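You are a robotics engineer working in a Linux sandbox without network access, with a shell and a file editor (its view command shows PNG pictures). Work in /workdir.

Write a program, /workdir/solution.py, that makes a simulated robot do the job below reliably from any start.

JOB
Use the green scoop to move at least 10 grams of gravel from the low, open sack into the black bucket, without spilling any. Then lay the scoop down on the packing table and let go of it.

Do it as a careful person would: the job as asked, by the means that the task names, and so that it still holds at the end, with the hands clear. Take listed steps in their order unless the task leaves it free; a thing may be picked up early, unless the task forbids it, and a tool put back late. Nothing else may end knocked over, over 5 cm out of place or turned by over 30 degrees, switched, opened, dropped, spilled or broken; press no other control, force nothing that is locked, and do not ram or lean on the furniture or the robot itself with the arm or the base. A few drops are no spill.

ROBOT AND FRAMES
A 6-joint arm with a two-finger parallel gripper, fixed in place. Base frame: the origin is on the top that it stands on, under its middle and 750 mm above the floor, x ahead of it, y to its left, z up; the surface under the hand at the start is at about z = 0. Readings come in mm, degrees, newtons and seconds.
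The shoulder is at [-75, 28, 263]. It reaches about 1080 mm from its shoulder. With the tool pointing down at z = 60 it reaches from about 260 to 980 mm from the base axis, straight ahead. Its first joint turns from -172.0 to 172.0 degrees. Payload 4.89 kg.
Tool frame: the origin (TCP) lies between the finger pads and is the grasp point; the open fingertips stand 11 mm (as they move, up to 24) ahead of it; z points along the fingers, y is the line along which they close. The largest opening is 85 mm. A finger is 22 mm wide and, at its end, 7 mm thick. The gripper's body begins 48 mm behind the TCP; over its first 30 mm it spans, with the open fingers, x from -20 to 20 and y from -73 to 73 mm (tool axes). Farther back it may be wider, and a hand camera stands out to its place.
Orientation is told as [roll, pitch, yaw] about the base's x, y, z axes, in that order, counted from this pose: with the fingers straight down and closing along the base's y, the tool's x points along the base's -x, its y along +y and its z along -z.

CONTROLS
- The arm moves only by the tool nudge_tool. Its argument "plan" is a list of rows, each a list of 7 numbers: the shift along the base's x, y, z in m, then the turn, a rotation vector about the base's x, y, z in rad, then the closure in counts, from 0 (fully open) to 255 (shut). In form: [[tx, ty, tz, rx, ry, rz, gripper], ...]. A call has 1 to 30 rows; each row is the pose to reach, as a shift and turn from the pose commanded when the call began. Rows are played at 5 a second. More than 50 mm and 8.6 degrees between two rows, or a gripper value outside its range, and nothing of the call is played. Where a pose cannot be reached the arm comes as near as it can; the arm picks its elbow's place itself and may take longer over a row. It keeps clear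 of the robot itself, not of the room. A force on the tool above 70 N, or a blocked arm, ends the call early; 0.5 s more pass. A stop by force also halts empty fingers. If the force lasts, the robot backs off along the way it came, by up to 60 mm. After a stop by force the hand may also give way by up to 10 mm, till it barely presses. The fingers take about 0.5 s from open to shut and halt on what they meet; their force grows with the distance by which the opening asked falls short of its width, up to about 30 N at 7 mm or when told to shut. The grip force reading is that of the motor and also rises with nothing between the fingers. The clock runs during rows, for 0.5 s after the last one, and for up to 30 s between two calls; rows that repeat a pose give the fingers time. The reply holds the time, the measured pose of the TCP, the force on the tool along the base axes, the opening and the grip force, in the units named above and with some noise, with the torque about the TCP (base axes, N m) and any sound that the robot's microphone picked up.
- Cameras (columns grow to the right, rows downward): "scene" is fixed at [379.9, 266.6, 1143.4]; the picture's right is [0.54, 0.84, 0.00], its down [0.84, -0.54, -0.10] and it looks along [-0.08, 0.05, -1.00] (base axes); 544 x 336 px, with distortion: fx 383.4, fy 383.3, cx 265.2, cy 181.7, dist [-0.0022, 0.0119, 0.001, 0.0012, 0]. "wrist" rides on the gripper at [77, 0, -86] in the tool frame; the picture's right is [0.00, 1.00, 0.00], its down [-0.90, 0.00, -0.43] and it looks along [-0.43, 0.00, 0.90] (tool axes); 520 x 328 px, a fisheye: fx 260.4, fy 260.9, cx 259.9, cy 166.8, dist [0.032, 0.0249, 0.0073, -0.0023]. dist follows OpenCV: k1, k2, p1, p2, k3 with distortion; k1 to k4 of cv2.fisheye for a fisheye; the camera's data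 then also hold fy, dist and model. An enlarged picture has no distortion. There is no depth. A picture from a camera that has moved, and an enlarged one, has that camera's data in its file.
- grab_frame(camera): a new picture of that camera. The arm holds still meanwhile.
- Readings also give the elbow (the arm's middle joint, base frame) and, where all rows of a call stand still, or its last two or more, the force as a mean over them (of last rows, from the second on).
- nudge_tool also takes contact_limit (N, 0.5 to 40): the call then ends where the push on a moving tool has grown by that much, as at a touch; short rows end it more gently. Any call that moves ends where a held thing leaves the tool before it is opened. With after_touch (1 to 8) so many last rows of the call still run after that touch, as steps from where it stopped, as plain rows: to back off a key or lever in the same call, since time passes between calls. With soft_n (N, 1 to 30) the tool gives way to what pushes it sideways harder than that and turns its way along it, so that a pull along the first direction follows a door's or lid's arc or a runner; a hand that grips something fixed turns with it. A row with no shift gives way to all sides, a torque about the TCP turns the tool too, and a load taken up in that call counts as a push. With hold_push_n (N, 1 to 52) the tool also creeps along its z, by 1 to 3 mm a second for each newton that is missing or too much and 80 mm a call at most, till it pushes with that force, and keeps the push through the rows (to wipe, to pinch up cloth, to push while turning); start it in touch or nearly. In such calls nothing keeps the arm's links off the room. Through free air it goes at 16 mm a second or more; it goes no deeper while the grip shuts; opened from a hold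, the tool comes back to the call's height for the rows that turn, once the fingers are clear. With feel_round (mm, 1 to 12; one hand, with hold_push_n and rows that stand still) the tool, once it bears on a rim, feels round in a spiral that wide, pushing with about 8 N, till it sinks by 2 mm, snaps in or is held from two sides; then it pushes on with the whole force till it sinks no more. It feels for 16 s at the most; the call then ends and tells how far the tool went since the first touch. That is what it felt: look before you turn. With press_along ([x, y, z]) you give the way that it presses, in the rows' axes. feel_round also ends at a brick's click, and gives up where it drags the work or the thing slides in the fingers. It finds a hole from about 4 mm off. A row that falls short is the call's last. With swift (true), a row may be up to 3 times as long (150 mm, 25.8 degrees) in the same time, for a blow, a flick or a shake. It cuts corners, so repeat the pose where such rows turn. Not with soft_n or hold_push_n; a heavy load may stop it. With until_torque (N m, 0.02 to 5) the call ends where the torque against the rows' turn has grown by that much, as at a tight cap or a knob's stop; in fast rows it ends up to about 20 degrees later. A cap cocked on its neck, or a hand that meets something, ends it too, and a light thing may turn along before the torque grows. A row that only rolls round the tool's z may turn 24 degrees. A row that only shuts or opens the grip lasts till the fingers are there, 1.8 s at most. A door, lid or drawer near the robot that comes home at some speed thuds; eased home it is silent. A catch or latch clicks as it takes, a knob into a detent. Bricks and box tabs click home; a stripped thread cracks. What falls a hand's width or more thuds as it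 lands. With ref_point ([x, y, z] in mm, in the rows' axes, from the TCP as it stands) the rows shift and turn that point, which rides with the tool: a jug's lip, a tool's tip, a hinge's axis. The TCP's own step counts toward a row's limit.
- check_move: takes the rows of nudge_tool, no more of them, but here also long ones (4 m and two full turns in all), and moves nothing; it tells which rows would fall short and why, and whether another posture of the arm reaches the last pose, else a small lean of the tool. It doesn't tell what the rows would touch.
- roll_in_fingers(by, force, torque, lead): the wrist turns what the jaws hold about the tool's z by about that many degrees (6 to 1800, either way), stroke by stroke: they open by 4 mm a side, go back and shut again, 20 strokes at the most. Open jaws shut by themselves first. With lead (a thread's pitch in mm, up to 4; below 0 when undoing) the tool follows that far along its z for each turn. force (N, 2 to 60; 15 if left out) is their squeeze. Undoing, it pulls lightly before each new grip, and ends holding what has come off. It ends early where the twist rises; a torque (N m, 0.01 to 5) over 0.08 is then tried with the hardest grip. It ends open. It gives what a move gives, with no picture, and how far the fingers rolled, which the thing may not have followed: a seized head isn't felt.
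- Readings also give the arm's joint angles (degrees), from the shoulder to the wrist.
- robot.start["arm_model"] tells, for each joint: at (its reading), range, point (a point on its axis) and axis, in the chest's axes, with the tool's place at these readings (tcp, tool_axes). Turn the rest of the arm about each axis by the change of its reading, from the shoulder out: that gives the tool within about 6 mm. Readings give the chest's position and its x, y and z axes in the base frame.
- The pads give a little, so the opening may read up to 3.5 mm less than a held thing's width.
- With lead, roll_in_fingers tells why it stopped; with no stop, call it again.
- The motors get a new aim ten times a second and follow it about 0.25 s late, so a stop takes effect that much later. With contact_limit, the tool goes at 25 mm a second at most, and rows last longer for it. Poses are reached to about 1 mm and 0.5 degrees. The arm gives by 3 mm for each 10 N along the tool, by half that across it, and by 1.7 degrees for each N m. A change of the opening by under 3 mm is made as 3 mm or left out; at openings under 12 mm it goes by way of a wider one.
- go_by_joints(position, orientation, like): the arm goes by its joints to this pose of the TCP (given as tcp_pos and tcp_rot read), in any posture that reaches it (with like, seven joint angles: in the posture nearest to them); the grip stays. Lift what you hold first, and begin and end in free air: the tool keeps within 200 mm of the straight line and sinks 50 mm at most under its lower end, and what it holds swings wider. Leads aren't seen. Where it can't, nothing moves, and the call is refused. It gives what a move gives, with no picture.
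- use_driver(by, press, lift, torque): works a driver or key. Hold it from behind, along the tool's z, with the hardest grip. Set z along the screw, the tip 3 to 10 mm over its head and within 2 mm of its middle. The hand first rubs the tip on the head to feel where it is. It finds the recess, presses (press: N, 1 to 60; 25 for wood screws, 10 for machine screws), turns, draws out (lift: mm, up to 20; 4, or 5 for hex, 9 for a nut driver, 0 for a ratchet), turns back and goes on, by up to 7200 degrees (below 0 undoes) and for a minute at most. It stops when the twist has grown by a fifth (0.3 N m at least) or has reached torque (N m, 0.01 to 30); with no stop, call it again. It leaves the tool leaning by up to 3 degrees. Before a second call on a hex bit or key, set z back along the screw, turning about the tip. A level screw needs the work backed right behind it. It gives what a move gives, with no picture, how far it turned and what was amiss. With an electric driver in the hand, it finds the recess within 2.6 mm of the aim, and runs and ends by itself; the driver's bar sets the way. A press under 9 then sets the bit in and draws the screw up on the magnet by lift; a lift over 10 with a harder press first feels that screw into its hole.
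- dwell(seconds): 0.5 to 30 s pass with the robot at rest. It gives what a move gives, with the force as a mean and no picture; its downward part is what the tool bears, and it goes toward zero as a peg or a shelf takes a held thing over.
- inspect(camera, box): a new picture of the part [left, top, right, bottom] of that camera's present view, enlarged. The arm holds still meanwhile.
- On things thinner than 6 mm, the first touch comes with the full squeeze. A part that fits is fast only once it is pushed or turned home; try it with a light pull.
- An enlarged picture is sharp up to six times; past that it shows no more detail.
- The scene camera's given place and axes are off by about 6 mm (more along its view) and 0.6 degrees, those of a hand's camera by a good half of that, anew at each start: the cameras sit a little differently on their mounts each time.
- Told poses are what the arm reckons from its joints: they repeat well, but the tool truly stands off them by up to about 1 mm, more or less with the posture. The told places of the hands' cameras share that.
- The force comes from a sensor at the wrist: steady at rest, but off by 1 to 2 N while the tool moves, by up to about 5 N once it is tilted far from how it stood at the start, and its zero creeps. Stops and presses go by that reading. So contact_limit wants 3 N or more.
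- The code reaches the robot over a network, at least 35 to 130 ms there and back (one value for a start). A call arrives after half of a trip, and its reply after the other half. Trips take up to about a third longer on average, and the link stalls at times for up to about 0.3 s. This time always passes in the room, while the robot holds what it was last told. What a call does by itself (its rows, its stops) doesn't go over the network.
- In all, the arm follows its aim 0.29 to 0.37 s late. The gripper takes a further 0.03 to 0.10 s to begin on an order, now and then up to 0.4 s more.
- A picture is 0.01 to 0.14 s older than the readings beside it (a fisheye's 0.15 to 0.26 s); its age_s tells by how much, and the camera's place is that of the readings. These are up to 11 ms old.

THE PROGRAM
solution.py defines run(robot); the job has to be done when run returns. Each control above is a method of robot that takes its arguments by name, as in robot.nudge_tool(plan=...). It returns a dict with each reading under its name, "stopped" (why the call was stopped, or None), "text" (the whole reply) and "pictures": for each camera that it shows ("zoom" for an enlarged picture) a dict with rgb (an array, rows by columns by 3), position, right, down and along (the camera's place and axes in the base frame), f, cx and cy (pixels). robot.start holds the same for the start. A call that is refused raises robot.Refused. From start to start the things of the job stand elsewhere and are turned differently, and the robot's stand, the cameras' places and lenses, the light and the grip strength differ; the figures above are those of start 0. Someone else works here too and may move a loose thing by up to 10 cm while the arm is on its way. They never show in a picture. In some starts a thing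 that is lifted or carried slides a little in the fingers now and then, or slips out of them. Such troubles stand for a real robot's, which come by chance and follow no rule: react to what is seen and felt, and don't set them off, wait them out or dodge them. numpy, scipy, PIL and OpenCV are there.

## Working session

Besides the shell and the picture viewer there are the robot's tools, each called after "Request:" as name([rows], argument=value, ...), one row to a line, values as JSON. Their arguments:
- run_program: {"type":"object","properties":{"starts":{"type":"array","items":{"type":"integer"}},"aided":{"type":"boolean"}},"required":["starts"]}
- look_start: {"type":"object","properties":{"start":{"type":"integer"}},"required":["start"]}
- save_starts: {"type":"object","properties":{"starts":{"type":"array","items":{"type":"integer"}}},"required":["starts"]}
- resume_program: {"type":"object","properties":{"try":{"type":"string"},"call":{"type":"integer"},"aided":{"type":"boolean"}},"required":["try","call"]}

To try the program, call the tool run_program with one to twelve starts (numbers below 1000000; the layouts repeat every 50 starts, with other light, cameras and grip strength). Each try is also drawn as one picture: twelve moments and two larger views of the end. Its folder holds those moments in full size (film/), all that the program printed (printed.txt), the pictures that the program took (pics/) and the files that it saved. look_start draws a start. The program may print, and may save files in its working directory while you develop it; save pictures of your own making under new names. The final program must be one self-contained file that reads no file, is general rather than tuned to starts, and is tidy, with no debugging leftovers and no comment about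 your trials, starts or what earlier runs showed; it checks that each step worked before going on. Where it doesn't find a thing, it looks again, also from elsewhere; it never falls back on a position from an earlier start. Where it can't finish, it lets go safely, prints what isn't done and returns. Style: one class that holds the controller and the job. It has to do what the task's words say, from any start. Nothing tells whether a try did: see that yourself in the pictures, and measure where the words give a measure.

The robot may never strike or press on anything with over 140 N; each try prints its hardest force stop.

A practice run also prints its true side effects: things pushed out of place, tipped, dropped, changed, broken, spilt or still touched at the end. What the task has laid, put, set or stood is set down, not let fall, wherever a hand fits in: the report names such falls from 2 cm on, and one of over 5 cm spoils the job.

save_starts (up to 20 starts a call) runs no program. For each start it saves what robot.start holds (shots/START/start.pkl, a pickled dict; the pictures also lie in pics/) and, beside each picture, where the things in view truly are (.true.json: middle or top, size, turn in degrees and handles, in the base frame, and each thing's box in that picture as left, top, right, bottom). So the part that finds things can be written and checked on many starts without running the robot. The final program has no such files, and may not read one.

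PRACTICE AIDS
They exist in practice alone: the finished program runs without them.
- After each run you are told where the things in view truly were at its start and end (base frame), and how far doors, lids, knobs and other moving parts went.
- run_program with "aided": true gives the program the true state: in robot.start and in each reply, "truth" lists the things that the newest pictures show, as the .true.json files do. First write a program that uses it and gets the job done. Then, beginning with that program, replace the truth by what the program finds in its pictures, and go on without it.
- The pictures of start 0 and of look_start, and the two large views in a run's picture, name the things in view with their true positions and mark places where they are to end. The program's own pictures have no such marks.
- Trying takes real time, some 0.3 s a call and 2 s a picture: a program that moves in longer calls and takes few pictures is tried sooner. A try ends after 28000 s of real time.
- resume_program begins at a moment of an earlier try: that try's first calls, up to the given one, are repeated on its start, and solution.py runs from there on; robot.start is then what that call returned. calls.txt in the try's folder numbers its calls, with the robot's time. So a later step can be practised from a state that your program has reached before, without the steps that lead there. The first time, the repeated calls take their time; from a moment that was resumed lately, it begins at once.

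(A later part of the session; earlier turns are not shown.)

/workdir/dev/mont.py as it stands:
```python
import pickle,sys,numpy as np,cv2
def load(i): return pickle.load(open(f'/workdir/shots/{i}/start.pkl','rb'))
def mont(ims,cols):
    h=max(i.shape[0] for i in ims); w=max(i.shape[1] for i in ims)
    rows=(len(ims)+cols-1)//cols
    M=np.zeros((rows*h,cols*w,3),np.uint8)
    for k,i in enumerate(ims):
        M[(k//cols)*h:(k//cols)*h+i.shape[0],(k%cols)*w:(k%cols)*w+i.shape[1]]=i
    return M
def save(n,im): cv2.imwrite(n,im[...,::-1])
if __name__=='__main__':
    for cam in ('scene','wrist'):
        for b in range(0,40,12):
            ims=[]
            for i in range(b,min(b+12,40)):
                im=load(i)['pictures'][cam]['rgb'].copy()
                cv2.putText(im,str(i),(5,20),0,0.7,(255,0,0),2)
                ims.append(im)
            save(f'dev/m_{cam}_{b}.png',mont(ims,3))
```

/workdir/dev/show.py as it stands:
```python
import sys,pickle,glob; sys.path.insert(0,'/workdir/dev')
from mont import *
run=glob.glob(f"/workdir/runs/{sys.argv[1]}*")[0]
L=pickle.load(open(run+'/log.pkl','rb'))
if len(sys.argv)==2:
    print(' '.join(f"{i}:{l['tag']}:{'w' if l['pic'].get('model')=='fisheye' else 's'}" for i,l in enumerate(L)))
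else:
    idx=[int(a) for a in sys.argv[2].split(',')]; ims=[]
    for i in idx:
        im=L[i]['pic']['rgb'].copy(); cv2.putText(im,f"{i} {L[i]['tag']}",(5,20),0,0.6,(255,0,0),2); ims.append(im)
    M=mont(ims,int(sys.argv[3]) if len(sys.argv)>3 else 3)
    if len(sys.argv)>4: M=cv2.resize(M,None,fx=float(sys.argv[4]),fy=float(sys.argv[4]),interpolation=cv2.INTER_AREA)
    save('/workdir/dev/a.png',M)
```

Request:
run_program(starts=[3,0], aided=true)

```text
start 3: the program ran to its end; ended at 411 s after 205 calls; force stops 0; side effects: spilled 5 ml or g; spilled 5 ml, and the words allow no drop; scoop is still touched; something was spilt; picture: runs/012_start3/film.png
truly, at the start (base frame, mm): plastic scoop middle [59.0, 570.0, 21.0], turned -91.0 degrees; open gravel sack middle [566.0, 464.0, 68.0], turned -90.0 degrees; bucket middle [300.0, 310.0, 105.0], turned -90.0 degrees; packing table top top [294.0, -17.0, 0.0], turned -90.0 degrees; bucket handle middle [194.0, 310.0, 184.0], turned to 93.0 degrees (shut 93.0, open -93.0); right near flap middle [320.0, 786.0, 200.0], turned to 0.1 degrees (shut 90.0, open 0.0); right lower flap middle [366.0, 787.0, 197.0], turned to 0.0 degrees (shut 90.0, open 0.0)
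truly, at the end (base frame, mm): plastic scoop middle [537.0, 360.0, 310.0], turned 66.0 degrees; open gravel sack middle [566.0, 464.0, 68.0], turned -90.0 degrees; bucket middle [300.0, 310.0, 105.0], turned -90.0 degrees; packing table top top [294.0, -17.0, 0.0], turned -90.0 degrees; sack collar middle [659.0, 464.0, 166.0], its own corners [[567.0, 616.0, 131.0], [566.0, 314.0, 131.0], [694.0, 382.0, 226.0], [692.0, 564.0, 211.0]], 18% lying open; small glass tank middle [628.0, 228.0, 83.0], turned -90.0 degrees; small glass tank middle [640.0, 113.0, 83.0], turned -90.0 degrees; bucket handle middle [194.0, 310.0, 184.0], turned to 93.0 degrees (shut 93.0, open -93.0); polythene bag middle [410.0, 86.0, 35.0]; polythene bag middle [406.0, 90.0, 28.0]; polythene bag middle [404.0, 86.0, 32.0]; polythene bag pack middle [407.0, 90.0, 20.0], turned -91.0 degrees; polythene bag pack middle [387.0, 103.0, 7.0], turned -91.0 degrees
truly, parts that move: bucket handle turns from 93 (shut) to -93 (open) degrees: 93 at the start, 93 to 93 on the way, 93 at the end; right near flap turns from 90 (shut) to 0 (open) degrees: 0.1 at the start, 0.1 to 0.1 on the way, 0.1 at the end; right lower flap turns from 90 (shut) to 0 (open) degrees: 0 at the start, 0 to 0 on the way, 0 at the end; right upper flap turns from 90 (shut) to 0 (open) degrees: 0.4 at the start, 0.4 to 0.4 on the way, 0.4 at the end; right far flap turns from 90 (shut) to 0 (open) degrees: 0 at the start, 0 to 0 on the way, 0 at the end; box near wall turns from 0 (shut) to 90 (open) degrees: -0 at the start, -0 to -0 on the way, -0 at the end; tape roll turns from 0 (shut) to 360 (open) degrees: -0 at the start, -0 to -0 on the way, -0 at the end; left near flap turns from 90 (shut) to 0 (open) degrees: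 0.1 at the start, 0.1 to 0.1 on the way, 0.1 at the end
Trouble: the bucket was not found below the scoop.
Trouble: the bucket was not found below the scoop.
Trouble: the bucket was not found below the scoop.
Trouble: the bucket was not found below the scoop.
Not done: less than 10 g of gravel was seen in the bucket.
Not done: the scoop was not seen lying on the table.
fill_scoop 100.7 () True load 26.1 delivered 0.0 lean 52.5 scoop [-19.  588.8 -85.6]

start 0: the program ran to its end; ended at 186 s after 102 calls; force stops 0; side effects: spilled 5 ml or g; spilled 5 ml, and the words allow no drop; scoop is still touched; something was spilt; picture: runs/012_start0/film.png
truly, at the start (base frame, mm): plastic scoop middle [116.0, 569.0, 21.0], turned -4.0 degrees; open gravel sack middle [566.0, 464.0, 68.0], turned -90.0 degrees; bucket middle [206.0, 353.0, 105.0], turned -28.0 degrees; packing table top top [294.0, -17.0, 0.0], turned -90.0 degrees; bucket handle middle [156.0, 260.0, 184.0], turned to 93.0 degrees (shut 93.0, open -93.0); right near flap middle [320.0, 786.0, 200.0], turned to 0.1 degrees (shut 90.0, open 0.0)
truly, at the end (base frame, mm): plastic scoop middle [243.0, 269.0, 312.0], turned 95.0 degrees; open gravel sack middle [566.0, 464.0, 68.0], turned -90.0 degrees; bucket middle [206.0, 353.0, 105.0], turned -28.0 degrees; packing table top top [294.0, -17.0, 0.0], turned -90.0 degrees; bucket handle middle [156.0, 260.0, 184.0], turned to 93.0 degrees (shut 93.0, open -93.0); polythene bag middle [404.0, 86.0, 32.0]; polythene bag middle [410.0, 86.0, 35.0]; polythene bag middle [406.0, 90.0, 28.0]; polythene bag pack middle [407.0, 90.0, 20.0], turned -91.0 degrees; polythene bag pack middle [387.0, 103.0, 7.0],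 turned -91.0 degrees; digital scale middle [271.0, -85.0, 19.0], turned -108.0 degrees
truly, parts that move: bucket handle turns from 93 (shut) to -93 (open) degrees: 93 at the start, 93 to 93 on the way, 93 at the end; right near flap turns from 90 (shut) to 0 (open) degrees: 0.1 at the start, 0.1 to 0.1 on the way, 0.1 at the end; right upper flap turns from 90 (shut) to 0 (open) degrees: 0.4 at the start, 0.4 to 0.4 on the way, 0.4 at the end; right far flap turns from 90 (shut) to 0 (open) degrees: 0 at the start, 0 to 0 on the way, 0 at the end; right lower flap turns from 90 (shut) to 0 (open) degrees: 0 at the start, 0 to 0 on the way, 0 at the end; box near wall turns from 0 (shut) to 90 (open) degrees: -0 at the start, -0 to -0 on the way, -0 at the end; tape roll turns from 0 (shut) to 360 (open) degrees: -0 at the start, -0 to -0 on the way, -0 at the end; left near flap turns from 90 (shut) to 0 (open) degrees: 0.1 at the start, 0.1 to 0.1 on the way, 0.1 at the end
STOP hover_over_bucket out of reach 182.2 [249.5, 210.6, 320.5] [0.0, 59.9, -85.6] [-1.0, 2.9, -0.9] [-0.27, 0.0, -0.11] 34.6 30.1
Trouble: a move ended early (out of reach).
STOP hover_over_bucket out of reach 183.4 [248.8, 211.4, 320.1] [0.0, 59.7, -85.2] [-0.7, 2.3, -0.9] [-0.24, 0.03, -0.05] 34.6 29.6
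Trouble: a move ended early (out of reach).
STOP hover_over_bucket out of reach 184.7 [248.3, 210.4, 320.6] [0.0, 59.7, -85.2] [-0.5, 2.5, -1.3] [-0.19, 0.03, -0.05] 34.6 29.9
Trouble: a move ended early (out of reach).
STOP hover_over_bucket out of reach 186.0 [248.3, 210.4, 320.6] [0.0, 59.7, -85.2] [-0.7, 2.3, -0.9] [-0.22, 0.01, -0.08] 34.6 30.3
Trouble: a move ended early (out of reach).
Not done: less than 10 g of gravel was seen in the bucket.
Not done: the scoop was not seen lying on the table.
fill_scoop 177.2 () True load 23.5 delivered 0.0 lean 59.7 scoop [ 51.5 546.8  -2.5]
```

```bash
cd /workdir; sed -i 's/run=glob.glob(f.\/workdir\/runs\/{sys.argv\[1\]}\*.)\[0\]/run=glob.glob(f"\/workdir\/runs\/{sys.argv[1]}*")[0]/' dev/show.py; head -150 runs/012_start3/trace.txt | cut -c1-200
```

```text
bucket 1 True 0.64 [301. 333. 208.]
  play survey 3.5 [498.6, 468.9, 359.6] [-0.2, -9.9, 43.6] [0.0, 0.0, 0.5] [0.0, 0.03, 0.0] 85.1 0.0 clr 
bucket 2 False 0.05 [301. 333. 208.]
  play survey 5.4 [553.4, 410.7, 359.7] [-0.2, -9.9, 43.5] [-0.1, 0.6, -0.1] [-0.08, 0.01, -0.02] 85.1 0.1 clr 
bucket 3 False 0.04 [301. 333. 208.]
DONE survey 5.4 () None load 0.0 delivered 0.0 lean 0.0 scoop None {'centre': array([578.4, 456.3, 126.5]), 'back': np.float64(1.0123878891417493), 'half': array([104.1, 157. ])}
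  play take_scoop 10.1 [55.3, 651.8, 330.1] [-0.1, 19.9, 90.5] [0.7, -0.4, -0.1] [0.04, 0.1, -0.02] 85.1 0.1 clr 268
bucket 5 False 0.03 [301. 333. 208.]
bucket 6 True 0.71 [298. 333. 208.]
  play take_scoop 12.8 [63.6, 613.9, 164.0] [0.0, 25.1, 90.0] [0.4, -1.0, -0.8] [0.06, 0.07, 0.0] 61.9 0.0 clr 201
  play take_scoop 15.1 [62.0, 614.6, 94.3] [0.0, 25.0, 90.0] [0.7, -0.4, -0.3] [0.02, 0.08, -0.01] 61.9 0.1 clr 165
  play take_scoop 17.6 [62.5, 615.3, 59.0] [0.0, 25.0, 90.0] [0.4, -0.7, -0.4] [0.05, 0.05, 0.0] 61.9 0.0 clr 144
  play take_scoop 19.3 [62.5, 615.3, 59.1] [0.0, 25.0, 90.0] [0.8, -0.6, -0.2] [0.04, 0.08, -0.02] 61.9 0.1 clr 144
  play take_scoop 22.6 [61.4, 615.1, 334.5] [0.0, 25.0, 90.0] [0.4, -0.7, -0.4] [0.05, 0.04, -0.01] 61.9 0.1 clr 238
  play take_scoop 25.0 [-23.7, 646.4, 330.2] [-0.2, 20.0, 97.4] [1.0, -0.5, -0.8] [0.03, 0.12, -0.03] 61.9 0.1 clr 311
bucket 12 False 0.02 [298. 333. 208.]
bucket 13 True 0.7 [298. 333. 208.]
  play take_scoop 27.7 [-20.4, 632.1, 163.8] [-0.1, 25.1, 95.0] [0.5, -0.7, -0.2] [0.05, 0.06, -0.01] 61.9 0.0 clr 258
  play take_scoop 30.1 [-21.8, 634.7, 94.5] [-0.1, 25.1, 95.0] [0.4, -0.2, -0.7] [-0.03, 0.03, 0.01] 61.9 0.0 clr 218
  play take_scoop 32.6 [-21.8, 634.8, 58.8] [-0.1, 25.1, 95.0] [0.6, 0.1, -0.1] [-0.04, 0.07, -0.01] 61.9 0.0 clr 199
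  play take_scoop 34.8 [-22.7, 635.1, 33.9] [-0.1, 25.1, 95.0] [1.1, 0.0, -0.1] [-0.01, 0.13, -0.04] 61.9 0.1 clr 186
  play take_scoop 36.7 [-22.7, 635.1, 34.1] [-0.1, 25.1, 95.0] [0.8, -0.4, 0.0] [0.03, 0.07, -0.01] 35.3 32.8 clr 186
  play take_scoop 39.0 [-22.7, 635.1, 93.9] [-0.1, 25.0, 95.0] [0.4, 0.1, -1.3] [-0.06, 0.04, -0.02] 35.3 32.8 clr 219
  play take_scoop 41.9 [-22.5, 635.0, 309.4] [-0.1, 25.1, 95.0] [0.5, -0.6, -1.0] [0.06, 0.05, -0.01] 35.3 32.8 clr 294
track 18 take_scoop [-46.   0.  34.] 25.0 q 0.95 slid 0.6 lip [ -8.  463.3 277. ] pitch 0.0 c [-18.6 588.8 296.5] ([-19.0, 588.0, 297.0], -87.0, 1)
DONE take_scoop 41.9 () None load 0.0 delivered 0.0 lean 25.0 scoop [-19.  588.8 -85.6] 
  play fill_scoop 47.0 [185.3, 561.0, 320.2] [0.0, 25.1, -9.5] [-0.3, -0.4, 0.0] [0.03, -0.12, -0.04] 35.3 32.9 clr 134
  play fill_scoop 51.9 [393.2, 487.7, 329.9] [0.3, 24.9, -113.8] [0.7, 0.5, 0.1] [-0.11, 0.14, 0.02] 35.3 33.1 clr 116
track 19 fill_scoop [-46.   0.  34.] 25.0 q 0.88 slid 1.0 lip [463.  644.3 298. ] pitch 0.0 c [411.7 529.2 317.5] ([414.0, 530.0, 317.0], 64.0, 1)
gravel 19 True [4656.0, 1.0, 0.09]
bucket 19 False 0.04 [298. 333. 208.]
  play fill_scoop 54.8 [516.7, 317.2, 323.9] [0.3, 24.9, -113.8] [0.5, 1.2, 0.2] [-0.19, 0.11, -0.02] 35.3 33.1 clr 59
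  play dig 58.3 [515.5, 314.2, 323.7] [0.1, -15.1, -113.9] [0.8, -0.6, -0.8] [0.05, 0.11, -0.03] 35.3 32.8 clr 39
track 20 dig [-46.   0.  34.] 25.0 q 0.73 slid 4.1 lip [560.3 415.8 188.5] pitch 40.0 c [526.2 339.1 284.4] ([528.0, 339.0, 284.0], 64.0, 39)
  play dig 60.4 [515.6, 314.1, 273.4] [0.1, -15.1, -113.9] [0.3, -0.8, -0.2] [0.1, 0.04, -0.01] 35.3 32.7 clr 39
  play dig 65.2 [541.4, 372.0, 222.1] [0.3, -15.3, -114.1] [-2.4, -6.8, 6.5] [0.02, -0.08, -0.07] 35.3 32.5 clr 12
  play dig 69.1 [547.9, 388.5, 223.3] [0.0, 16.0, -114.1] [-0.9, -3.3, -0.3] [-0.42, 0.23, -0.02] 35.3 33.2 clr 22
track 21 dig [-43.    0.   29.2] 52.5 q 0.79 slid 78.1 lip [598.2 500.8 104.4] pitch 35.5 c [561.  417.4 193.4] ([562.0, 418.0, 191.0], 66.0, 34)
  play dig 71.8 [542.2, 375.1, 244.2] [-0.1, 20.2, -114.2] [0.5, 0.4, -0.5] [-0.11, 0.12, -0.01] 35.3 32.6 clr 30
track 22 dig [-43.    0.   29.2] 52.5 q 0.77 slid 0.2 lip [594.6 492.9 131.5] pitch 32.0 c [555.4 404.7 214.8] ([558.0, 406.0, 214.0], 66.0, 30)
  play dig 74.5 [534.3, 356.3, 264.8] [0.1, 32.3, -114.0] [0.9, 0.8, -0.4] [-0.16, 0.19, 0.01] 35.3 33.0 clr 44
track 23 dig [-43.    0.   29.2] 52.5 q 0.81 slid 0.9 lip [594.6 492.9 181.5] pitch 20.0 c [549.2 390.8 242.9] ([552.0, 393.0, 243.0], 66.0, 18)
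DONE dig 74.5 (np.float64(66.01238788914175), 42) None load 0.0 delivered 0.0 lean 52.5 scoop [-19.  588.8 -85.6] 
  play fill_scoop 78.4 [518.0, 320.6, 318.6] [-0.1, 52.5, -114.0] [1.5, 1.0, -0.5] [-0.15, 0.22, 0.07] 35.3 32.9 clr 64
track 24 fill_scoop [-43.    0.   29.2] 52.5 q 0.71 slid 1.9 lip [586.5 474.6 291.5] pitch -0.0 c [535.3 359.5 311. ] ([538.0, 362.0, 312.0], 66.0, 2)
  play dig 82.0 [515.5, 315.6, 321.9] [0.3, 10.3, -114.0] [0.5, -0.4, -1.0] [0.01, 0.11, 0.02] 35.3 32.5 clr 54
track 25 dig [-43.    0.   29.2] 52.5 q 0.73 slid 0.3 lip [559.4 413.7 188.5] pitch 42.0 c [526.6 340.1 287.3] ([529.0, 342.0, 286.0], 66.0, 40)
  play dig 84.2 [515.7, 315.4, 271.3] [0.3, 10.3, -114.0] [0.5, 0.6, 0.5] [-0.16, 0.13, 0.01] 35.3 32.6 clr 54
  play dig 89.1 [542.7, 375.3, 214.9] [0.4, 10.5, -114.1] [-1.5, -5.1, 7.2] [0.07, 0.01, -0.04] 35.3 32.9 clr 25
  play dig 91.2 [549.3, 391.0, 216.8] [0.4, 13.8, -114.1] [-1.6, -6.6, 2.6] [-0.45, 0.22, -0.06] 35.3 32.7 clr 20
track 26 dig [-43.    0.   29.2] 52.5 q 0.72 slid 1.8 lip [598.  500.4  92.4] pitch 37.5 c [562.1 419.8 184.5] ([564.0, 419.0, 183.0], 66.0, 37)
  play dig 94.1 [542.2, 375.3, 244.2] [0.0, 20.4, -114.2] [1.1, 0.2, -0.7] [-0.09, 0.2, 0.03] 35.3 32.6 clr 30
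track 27 dig [-43.    0.   29.2] 52.5 q 0.72 slid 0.2 lip [594.6 492.9 131.5] pitch 32.0 c [555.4 404.7 214.8] ([557.0, 407.0, 214.0], 66.0, 30)
  play dig 96.8 [534.0, 356.7, 265.0] [0.0, 32.5, -114.0] [1.7, 0.8, -0.6] [-0.18, 0.28, 0.07] 35.3 32.3 clr 44
track 28 dig [-43.    0.   29.2] 52.5 q 0.75 slid 0.7 lip [594.6 492.9 181.5] pitch 20.0 c [549.2 390.8 242.9] ([552.0, 393.0, 243.0], 66.0, 18)
DONE dig 96.8 (np.float64(66.01238788914175), 48) None load 18.7 delivered 0.0 lean 52.5 scoop [-19.  588.8 -85.6] 
  play fill_scoop 100.7 [517.3, 320.1, 318.7] [0.3, 52.5, -113.6] [1.5, 1.2, -0.5] [-0.22, 0.23, 0.06] 35.3 32.3 clr 64
track 29 fill_scoop [-43.    0.   29.2] 52.5 q 0.72 slid 1.5 lip [586.5 474.6 291.5] pitch -0.0 c [535.3 359.5 311. ] ([537.0, 361.0, 312.0], 66.0, 3)
DONE fill_scoop 100.7 () True load 26.1 delivered 0.0 lean 52.5 scoop [-19.  588.8 -85.6] 
  play hover_over_bucket 105.5 [268.5, 197.2, 317.3] [0.4, 52.3, -101.7] [1.8, 0.7, 0.1] [-0.24, 0.24, 0.13] 35.3 32.8 clr 91
track 30 hover_over_bucket [-43.    0.   29.2] 52.5 q 0.75 slid 0.4 lip [304.2 362.3 290. ] pitch -0.0 c [278.1 239.1 309.5] ([279.0, 242.0, 311.0], 78.0, 3)
  play hover_over_bucket 108.6 [273.7, 218.8, 353.5] [0.4, 24.7, -101.6] [0.6, 0.7, -0.8] [-0.16, 0.12, 0.0] 35.3 32.5 clr 125
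track 31 hover_over_bucket [-43.    0.   29.2] 52.5 q 0.72 slid 3.1 lip [302.2 352.6 250. ] pitch 28.0 c [280.9 252.7 326.4] ([282.0, 255.0, 327.0], 78.0, 26)
bucket 31 False 0.17 [298. 333. 208.]
  play hover_over_bucket 111.9 [268.6, 196.8, 316.8] [0.4, 52.4, -101.6] [1.7, 1.2, 0.3] [-0.31, 0.23, 0.13] 35.3 33.2 clr 91
  play hover_over_bucket 116.5 [517.6, 320.1, 318.2] [-0.3, 52.5, -114.0] [1.7, 0.9, -0.6] [-0.21, 0.22, 0.09] 35.3 33.2 clr 64
bucket 32 True 0.66 [298. 333. 208.]
  play hover_over_bucket 121.2 [268.6, 196.7, 317.2] [0.0, 52.5, -102.1] [1.7, 1.3, -0.3] [-0.25, 0.22, 0.1] 35.3 32.9 clr 91
track 33 hover_over_bucket [-43.    0.   29.2] 52.5 q 0.76 slid 0.3 lip [304.2 362.3 290. ] pitch -0.0 c [278.1 239.1 309.5] ([279.0, 241.0, 311.0], 78.0, 3)
  play hover_over_bucket 124.3 [274.0, 218.9, 353.4] [0.3, 24.4, -101.9] [0.9, 0.3, -0.7] [-0.12, 0.16, 0.03] 35.3 31.7 clr 125
track 34 hover_over_bucket [-43.    0.   29.2] 52.5 q 0.73 slid 2.5 lip [302.2 352.6 250. ] pitch 28.0 c [280.9 252.7 326.4] ([282.0, 255.0, 326.0], 78.0, 26)
bucket 34 False 0.19 [298. 333. 208.]
  play hover_over_bucket 127.4 [268.9, 197.3, 317.1] [0.4, 52.3, -101.8] [1.4, 1.7, 0.5] [-0.38, 0.22, 0.07] 35.3 32.8 clr 91
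  play hover_over_bucket 132.0 [517.5, 320.6, 318.5] [0.4, 52.5, -113.7] [1.6, 1.0, -0.3] [-0.23, 0.24, 0.08] 35.3 32.7 clr 64
bucket 35 True 0.66 [298. 333. 208.]
  play hover_over_bucket 136.7 [268.8, 197.2, 317.1] [0.3, 52.4, -101.8] [1.9, 1.0, -0.4] [-0.23, 0.24, 0.14] 35.3 32.8 clr 91
track 36 hover_over_bucket [-43.    0.   29.2] 52.5 q 0.74 slid 0.6 lip [304.2 362.3 290. ] pitch -0.0 c [278.1 239.1 309.5] ([279.0, 241.0, 311.0], 78.0, 3)
  play hover_over_bucket 139.8 [273.9, 219.1, 353.2] [0.1, 24.6, -101.8] [0.2, 0.7, -0.3] [-0.21, 0.07, -0.02] 35.3 32.5 clr 125
track 37 hover_over_bucket [-43.    0.   29.2] 52.5 q 0.73 slid 2.5 lip [302.2 352.6 250. ] pitch 28.0 c [280.9 252.7 326.4] ([282.0, 255.0, 326.0], 78.0, 26)
bucket 37 False 0.18 [298. 333. 208.]
  play hover_over_bucket 142.9 [268.7, 197.1, 317.3] [0.4, 52.5, -101.7] [1.4, 1.1, 0.1] [-0.29, 0.2, 0.09] 35.3 32.9 clr 91
  play hover_over_bucket 147.5 [518.0, 320.4, 318.4] [-0.2, 52.5, -114.2] [1.6, 1.4, 0.2] [-0.31, 0.27, 0.07] 35.3 32.6 clr 64
bucket 38 True 0.66 [298. 333. 208.]
  play hover_over_bucket 152.3 [268.6, 197.5, 317.0] [0.1, 52.5, -101.9] [2.5, 0.9, -0.3] [-0.22, 0.29, 0.22] 35.3 32.3 clr 91
track 39 hover_over_bucket [-43.    0.   29.2] 52.5 q 0.77 slid 0.5 lip [304.2 362.3 290. ] pitch -0.0 c [278.1 239.1 309.5] ([279.0, 242.0, 311.0], 78.0, 3)
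  play hover_over_bucket 155.3 [274.0, 219.1, 353.3] [0.4, 24.5, -102.1] [0.8, 0.4, -0.2] [-0.16, 0.15, 0.02] 35.3 32.8 clr 125
track 40 hover_over_bucket [-43.    0.   29.2] 52.5 q 0.75 slid 2.1 lip [302.2 352.6 250. ] pitch 28.0 c [280.9 252.7 326.4] ([282.0, 255.0, 326.0], 78.0, 26)
bucket 40 False 0.2 [298. 333. 208.]
  play hover_over_bucket 158.4 [268.7, 197.3, 317.9] [0.5, 52.5, -101.6] [1.8, 1.3, 0.1] [-0.3, 0.25, 0.13] 35.3 32.9 clr 91
  play hover_over_bucket 163.0 [518.0, 320.2, 318.0] [0.0, 52.5, -113.8] [1.5, 1.3, 0.0] [-0.28, 0.26, 0.07] 35.3 33.2 clr 64
bucket 41 True 0.66 [298. 333. 208.]
  play hover_over_bucket 167.8 [268.9, 196.9, 316.9] [0.1, 52.4, -101.9] [2.2, 0.8, -0.2] [-0.23, 0.27, 0.2] 35.3 32.7 clr 91
track 42 hover_over_bucket [-43.    0.   29.2] 52.5 q 0.75 slid 0.6 lip [304.2 362.3 290. ] pitch -0.0 c [278.1 239.1 309.5] ([279.0, 241.0, 311.0], 78.0, 2)
  play hover_over_bucket 170.8 [274.0, 218.6, 353.2] [0.1, 24.5, -101.8] [1.2, 0.5, -0.5] [-0.16, 0.18, 0.03] 35.3 32.9 clr 125
track 43 hover_over_bucket [-43.    0.   29.2] 52.5 q 0.73 slid 2.5 lip [302.2 352.6 250. ] pitch 28.0 c [280.9 252.7 326.4] ([282.0, 254.0, 326.0], 78.0, 26)
bucket 43 False 0.18 [298. 333. 208.]
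  play hover_over_bucket 174.0 [269.0, 197.5, 316.8] [0.1, 52.3, -101.9] [1.5, 1.0, 0.4] [-0.3, 0.21, 0.1] 35.3 33.2 clr 91
  play hover_over_bucket 178.5 [517.9, 320.4, 318.2] [-0.3, 52.5, -114.3] [1.2, 1.3, -0.6] [-0.22, 0.2, 0.04] 35.3 33.0 clr 64
bucket 44 True 0.66 [298. 333. 208.]
Traceback (most recent call last):
  File "solution.py", line 1088, in g
    try: r=f(s,*a,**k)
           ~^^^^^^^^^^
  File "solution.py", line 903, in hover_over_bucket
    raise RuntimeError("the bucket was not found below the scoop")
RuntimeError: the bucket was not found below the scoop

Traceback (most recent call last):
  File "solution.py", line 1088, in g
    try: r=f(s,*a,**k)
           ~^^^^^^^^^^
  File "solution.py", line 907, in pour
    heading, roll = self.hover_over_bucket()
                    ~~~~~~~~~~~~~~~~~~~~~~^^
  File "solution.py", line 1088, in g
    try: r=f(s,*a,**k)
           ~^^^^^^^^^^
  File "solution.py", line 903, in hover_over_bucket
    raise RuntimeError("the bucket was not found below the scoop")
RuntimeError: the bucket was not found below the scoop

  play hover_over_bucket 183.3 [268.4, 196.9, 317.5] [0.2, 52.3, -102.0] [2.1, 1.5, -0.1] [-0.29, 0.25, 0.16] 35.3 33.0 clr 91
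track 45 hover_over_bucket [-43.    0.   29.2] 52.5 q 0.77 slid 0.8 lip [304.2 362.3 290. ] pitch -0.0 c [278.1 239.1 309.5] ([279.0, 241.0, 311.0], 78.0, 2)
  play hover_over_bucket 186.3 [274.0, 218.7, 353.1] [0.3, 24.6, -101.9] [0.9, 0.7, -0.6] [-0.16, 0.15, 0.03] 35.3 32.5 clr 125
track 46 hover_over_bucket [-43.    0.   29.2] 52.5 q 0.74 slid 2.1 lip [302.2 352.6 250. ] pitch 28.0 c [280.9 252.7 326.4] ([282.0, 254.0, 326.0], 78.0, 26)
bucket 46 False 0.18 [298. 333. 208.]
  play hover_over_bucket 189.5 [268.8, 196.8, 316.7] [0.4, 52.4, -101.8] [1.2, 1.5, -0.3] [-0.27, 0.2, 0.06] 35.3 32.3 clr 91
  play hover_over_bucket 194.0 [518.3, 320.6, 318.6] [0.1, 52.6, -113.7] [1.4, 1.2, -0.3] [-0.24, 0.23, 0.06] 35.3 32.0 clr 64
bucket 47 True 0.66 [298. 333. 208.]
  play hover_over_bucket 198.8 [268.7, 197.0, 317.3] [0.0, 52.3, -102.0] [2.4, 1.9, 0.0] [-0.33, 0.28, 0.18] 35.3 32.5 clr 91
track 48 hover_over_bucket [-43.    0.   29.2] 52.5 q 0.74 slid 1.3 lip [304.2 362.3 290. ] pitch -0.0 c [278.1 239.1 309.5] ([279.0, 241.0, 310.0], 78.0, 2)
  play hover_over_bucket 201.9 [273.8, 218.7, 353.6] [0.3, 24.7, -101.7] [1.0, 0.8, -0.9] [-0.18, 0.16, 0.03] 35.3 33.2 clr 125
track 49 hover_over_bucket [-43.    0.   29.2] 52.5 q 0.73 slid 2.0 lip [302.2 352.6 250. ] pitch 28.0 c [280.9 252.7 326.4] ([282.0, 254.0, 326.0], 78.0, 26)
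bucket 49 False 0.2 [298. 333. 208.]
  play hover_over_bucket 205.0 [269.0, 197.1, 317.4] [0.2, 52.6, -101.9] [1.8, 1.3, -0.1] [-0.27, 0.23, 0.14] 35.3 33.0 clr 91
  play hover_over_bucket 209.6 [517.7, 320.7, 318.3] [0.0, 52.6, -113.9] [1.3, 1.3, -1.1] [-0.18, 0.18, 0.04] 35.3 32.2 clr 64
bucket 50 True 0.66 [298. 333. 208.]
  play hover_over_bucket 214.3 [269.1, 197.0, 316.6] [0.3, 52.4, -101.9] [2.0, 0.8, -0.4] [-0.18, 0.24, 0.15] 35.3 33.1 clr 91
track 51 hover_over_bucket [-43.    0.   29.2] 52.5 q 0.75 slid 1.4 lip [304.2 362.3 290. ] pitch -0.0 c [278.1 239.1 309.5] ([279.0, 241.0, 310.0], 78.0, 2)
  play hover_over_bucket 217.4 [273.7, 218.6, 353.2] [0.1, 24.6, -101.9] [0.9, 0.9, -1.3] [-0.17, 0.15, 0.02] 35.3 32.6 clr 125
track 52 hover_over_bucket [-43.    0.   29.2] 52.5 q 0.76 slid 1.7 lip [302.2 352.6 250. ] pitch 28.0 c [280.9 252.7 326.4] ([282.0, 254.0, 326.0], 78.0, 26)
bucket 52 False 0.19 [298. 333. 208.]
  play hover_over_bucket 220.6 [268.7, 197.4, 316.9] [-0.2, 52.3, -102.3] [1.6, 1.3, 0.1] [-0.29, 0.21, 0.11] 35.3 32.5 clr 91
  play hover_over_bucket 225.1 [517.8, 320.1, 318.7] [-0.1, 52.6, -114.0] [1.7, 1.2, -0.8] [-0.18, 0.22, 0.09] 35.3 33.1 clr 64
bucket 53 True 0.66 [298. 333. 208.]
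  play hover_over_bucket 229.9 [268.4, 197.0, 317.0] [0.3, 52.4, -101.8] [2.3, 1.6, -0.4] [-0.26, 0.27, 0.17] 35.3 32.9 clr 91
track 54 hover_over_bucket [-43.    0.   29.2] 52.5 q 0.77 slid 1.4 lip [304.2 362.3 290. ] pitch -0.0 c [278.1 239.1 309.5] ([278.0, 241.0, 310.0], 78.0, 2)
  play hover_over_bucket 232.9 [274.0, 218.8, 353.4] [0.4, 24.4, -101.6] [1.0, 0.8, -0.9] [-0.18, 0.17, 0.02] 35.3 33.3 clr 125
track 55 hover_over_bucket [-43.    0.   29.2] 52.5 q 0.74 slid 1.6 lip [302.2 352.6 250. ] pitch 28.0 c [280.9 252.7 326.4] ([282.0, 254.0, 326.0], 78.0, 26)
bucket 55 False 0.2 [298. 333. 208.]
```

```bash
cd /workdir && grep -v '^  play' runs/012_start0/trace.txt | head -70 | cut -c1-200; grep '^  play dig' runs/012_start0/trace.txt | head -30 | cut -c1-200
```

```text
bucket 1 True 0.64 [205. 357. 208.]
bucket 2 False 0.03 [205. 357. 208.]
bucket 3 False 0.02 [205. 357. 208.]
DONE survey 6.1 () None load 0.0 delivered 0.0 lean 0.0 scoop None {'centre': array([580.9, 462.4, 122. ]), 'back': np.float64(1.996915466707915), 'half': array([ 98.6, 150.7])}
bucket 5 False 0.08 [205. 357. 208.]
bucket 6 True 0.57 [205. 357. 208.]
bucket 10 False 0.1 [205. 357. 208.]
bucket 11 True 0.57 [205. 357. 208.]
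track 16 take_scoop [-50.7   0.   31.4] 49.8 q 0.93 slid 72.8 lip [153.5 542.6 208.2] pitch 24.8 c [ 47.4 547.1 278.8] ([47.0, 547.0, 280.0], -2.0, 23)
DONE take_scoop 46.2 () None load 0.0 delivered 0.0 lean 49.8 scoop [ 51.5 546.8  -2.5] 
track 17 fill_scoop [-53.6   0.   32.1] 51.5 q 0.95 slid 6.3 lip [397.8 570.4 294.7] pitch 1.7 c [348.8 455.  317.8] ([348.0, 453.0, 320.0], 67.0, 0)
gravel 17 True [5348.0, 1.0, 0.129]
bucket 17 False 0.04 [205. 357. 208.]
track 18 dig [-54.6   0.   32.9] 53.6 q 0.93 slid 7.4 lip [563.3 420.9 178.7] pitch 44.1 c [533.2 350.1 280.3] ([534.0, 352.0, 283.0], 67.0, 43)
track 19 dig [-54.6   0.   32.9] 53.6 q 0.8 slid 0.2 lip [599.  505.1  92.1] pitch 38.6 c [565.3 425.6 185.9] ([564.0, 424.0, 188.0], 67.0, 39)
track 20 dig [-54.6   0.   32.9] 53.6 q 0.79 slid 1.6 lip [596.5 499.2 127. ] pitch 32.0 c [558.8 410.3 210.3] ([559.0, 410.0, 214.0], 67.0, 31)
track 21 dig [-54.6   0.   32.9] 53.6 q 0.84 slid 1.9 lip [596.5 499.2 177. ] pitch 20.0 c [552.8 396.3 238.4] ([553.0, 396.0, 242.0], 67.0, 19)
DONE dig 80.2 (np.float64(66.99691546670792), 42) None load 0.0 delivered 0.0 lean 53.6 scoop [ 51.5 546.8  -2.5] 
track 22 fill_scoop [-54.6   0.   32.9] 53.6 q 0.83 slid 2.7 lip [588.7 480.8 287. ] pitch 0.0 c [539.4 364.8 306.5] ([539.0, 363.0, 309.0], 67.0, 1)
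track 23 dig [-54.6   0.   32.9] 53.6 q 0.8 slid 1.5 lip [562.6 419.4 184. ] pitch 42.0 c [531.1 345.2 282.8] ([531.0, 346.0, 286.0], 67.0, 41)
track 24 dig [-54.6   0.   32.9] 53.6 q 0.78 slid 0.7 lip [599.  505.1  86.1] pitch 38.6 c [565.3 425.6 179.9] ([565.0, 424.0, 184.0], 67.0, 38)
track 25 dig [-54.6   0.   32.9] 53.6 q 0.8 slid 0.8 lip [596.5 499.2 127. ] pitch 32.0 c [558.8 410.3 210.3] ([558.0, 411.0, 214.0], 67.0, 31)
track 26 dig [-54.6   0.   32.9] 53.6 q 0.81 slid 1.9 lip [596.5 499.2 177. ] pitch 20.0 c [552.8 396.3 238.4] ([552.0, 396.0, 242.0], 67.0, 19)
DONE dig 102.8 (np.float64(66.99691546670792), 48) None load 3.9 delivered 0.0 lean 53.6 scoop [ 51.5 546.8  -2.5] 
track 27 fill_scoop [-54.6   0.   32.9] 53.6 q 0.81 slid 2.1 lip [588.7 480.8 287. ] pitch 0.0 c [539.4 364.8 306.5] ([539.0, 363.0, 309.0], 67.0, 1)
track 28 dig [-54.6   0.   32.9] 53.6 q 0.81 slid 1.1 lip [560.  413.3 184. ] pitch 42.0 c [528.5 339.1 282.8] ([529.0, 340.0, 286.0], 67.0, 41)
track 29 dig [-54.6   0.   32.9] 53.6 q 0.76 slid 2.4 lip [599.  505.1  80.1] pitch 38.6 c [565.3 425.6 173.9] ([565.0, 424.0, 179.0], 67.0, 37)
track 30 dig [-54.6   0.   32.9] 53.6 q 0.78 slid 1.7 lip [596.5 499.2 127. ] pitch 32.0 c [558.8 410.3 210.3] ([558.0, 411.0, 214.0], 67.0, 30)
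track 31 dig [-54.6   0.   32.9] 53.6 q 0.81 slid 1.3 lip [596.5 499.2 177. ] pitch 20.0 c [552.8 396.3 238.4] ([553.0, 396.0, 243.0], 67.0, 18)
DONE dig 125.9 (np.float64(66.99691546670792), 54) None load 10.0 delivered 0.0 lean 53.6 scoop [ 51.5 546.8  -2.5] 
track 32 fill_scoop [-54.6   0.   32.9] 53.6 q 0.85 slid 0.6 lip [588.7 480.8 287. ] pitch 0.0 c [539.4 364.8 306.5] ([538.0, 363.0, 310.0], 67.0, 2)
track 33 dig [-54.6   0.   32.9] 53.6 q 0.65 slid 0.6 lip [558.3 409.2 184. ] pitch 42.0 c [526.8 335.  282.8] ([527.0, 336.0, 286.0], 67.0, 41)
track 34 dig [-55.4   0.   32.5] 50.7 q 0.73 slid 9.6 lip [601.9 511.9  82.1] pitch 35.7 c [566.4 428.3 171.6] ([566.0, 427.0, 177.0], 67.0, 35)
track 35 dig [-55.8   0.   31.4] 54.0 q 0.74 slid 9.2 lip [594.1 493.6 120. ] pitch 35.2 c [558.3 409.2 208.7] ([558.0, 410.0, 211.0], 67.0, 33)
track 36 dig [-55.8   0.   31.4] 54.0 q 0.77 slid 0.6 lip [596.5 499.2 177. ] pitch 20.0 c [552.8 396.3 238.4] ([553.0, 396.0, 240.0], 67.0, 19)
DONE dig 149.9 (np.float64(66.99691546670792), 58) None load 7.6 delivered 0.0 lean 54.0 scoop [ 51.5 546.8  -2.5] 
track 37 fill_scoop [-58.7   0.   34.1] 57.1 q 0.8 slid 12.6 lip [589.  481.6 274.4] pitch 3.1 c [540.3 366.8 300.7] ([539.0, 365.0, 304.0], 67.0, 2)
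track 38 dig [-59.5   0.   35.4] 60.5 q 0.73 slid 12.6 lip [554.6 400.4 175.8] pitch 45.5 c [525.5 331.9 279.3] ([526.0, 334.0, 283.0], 67.0, 45)
track 39 dig [-59.1   0.   36.2] 55.4 q 0.78 slid 15.9 lip [600.4 508.4  79.5] pitch 36.9 c [565.6 426.4 170.8] ([566.0, 425.0, 177.0], 67.0, 36)
track 40 dig [-60.7   0.   32.7] 59.7 q 0.71 slid 10.3 lip [594.  493.2 118.9] pitch 36.2 c [558.8 410.3 209.1] ([558.0, 410.0, 212.0], 67.0, 35)
track 41 dig [-60.7   0.   32.7] 59.7 q 0.78 slid 1.4 lip [596.5 499.2 177. ] pitch 20.0 c [552.8 396.3 238.4] ([552.0, 395.0, 241.0], 67.0, 19)
DONE dig 173.3 (np.float64(66.99691546670792), 58) None load 17.7 delivered 0.0 lean 59.7 scoop [ 51.5 546.8  -2.5] 
track 42 fill_scoop [-60.7   0.   32.7] 59.7 q 0.77 slid 2.8 lip [588.7 480.8 287. ] pitch 0.0 c [539.4 364.8 306.5] ([538.0, 363.0, 308.0], 67.0, 2)
DONE fill_scoop 177.2 () True load 23.5 delivered 0.0 lean 59.7 scoop [ 51.5 546.8  -2.5] 
Traceback (most recent call last):
  File "solution.py", line 1088, in g
    try: r=f(s,*a,**k)
           ~^^^^^^^^^^
  File "solution.py", line 892, in hover_over_bucket
    self.travel(level, CARRY_HEIGHT, GENTLE)
    ~~~~~~~~~~~^^^^^^^^^^^^^^^^^^^^^^^^^^^^^
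  File "solution.py", line 580, in travel
    self.move([*way, goal], speed)
    ~~~~~~~~~^^^^^^^^^^^^^^^^^^^^^
  File "solution.py", line 561, in move
    raise RuntimeError(f"a move ended early ({trouble})")
RuntimeError: a move ended early (out of reach)

Traceback (most recent call last):
  File "solution.py", line 1088, in g
    try: r=f(s,*a,**k)
           ~^^^^^^^^^^
  File "solution.py", line 907, in pour
    heading, roll = self.hover_over_bucket()
                    ~~~~~~~~~~~~~~~~~~~~~~^^
  File "solution.py", line 1088, in g
    try: r=f(s,*a,**k)
           ~^^^^^^^^^^
  File "solution.py", line 892, in hover_over_bucket
    self.travel(level, CARRY_HEIGHT, GENTLE)
```

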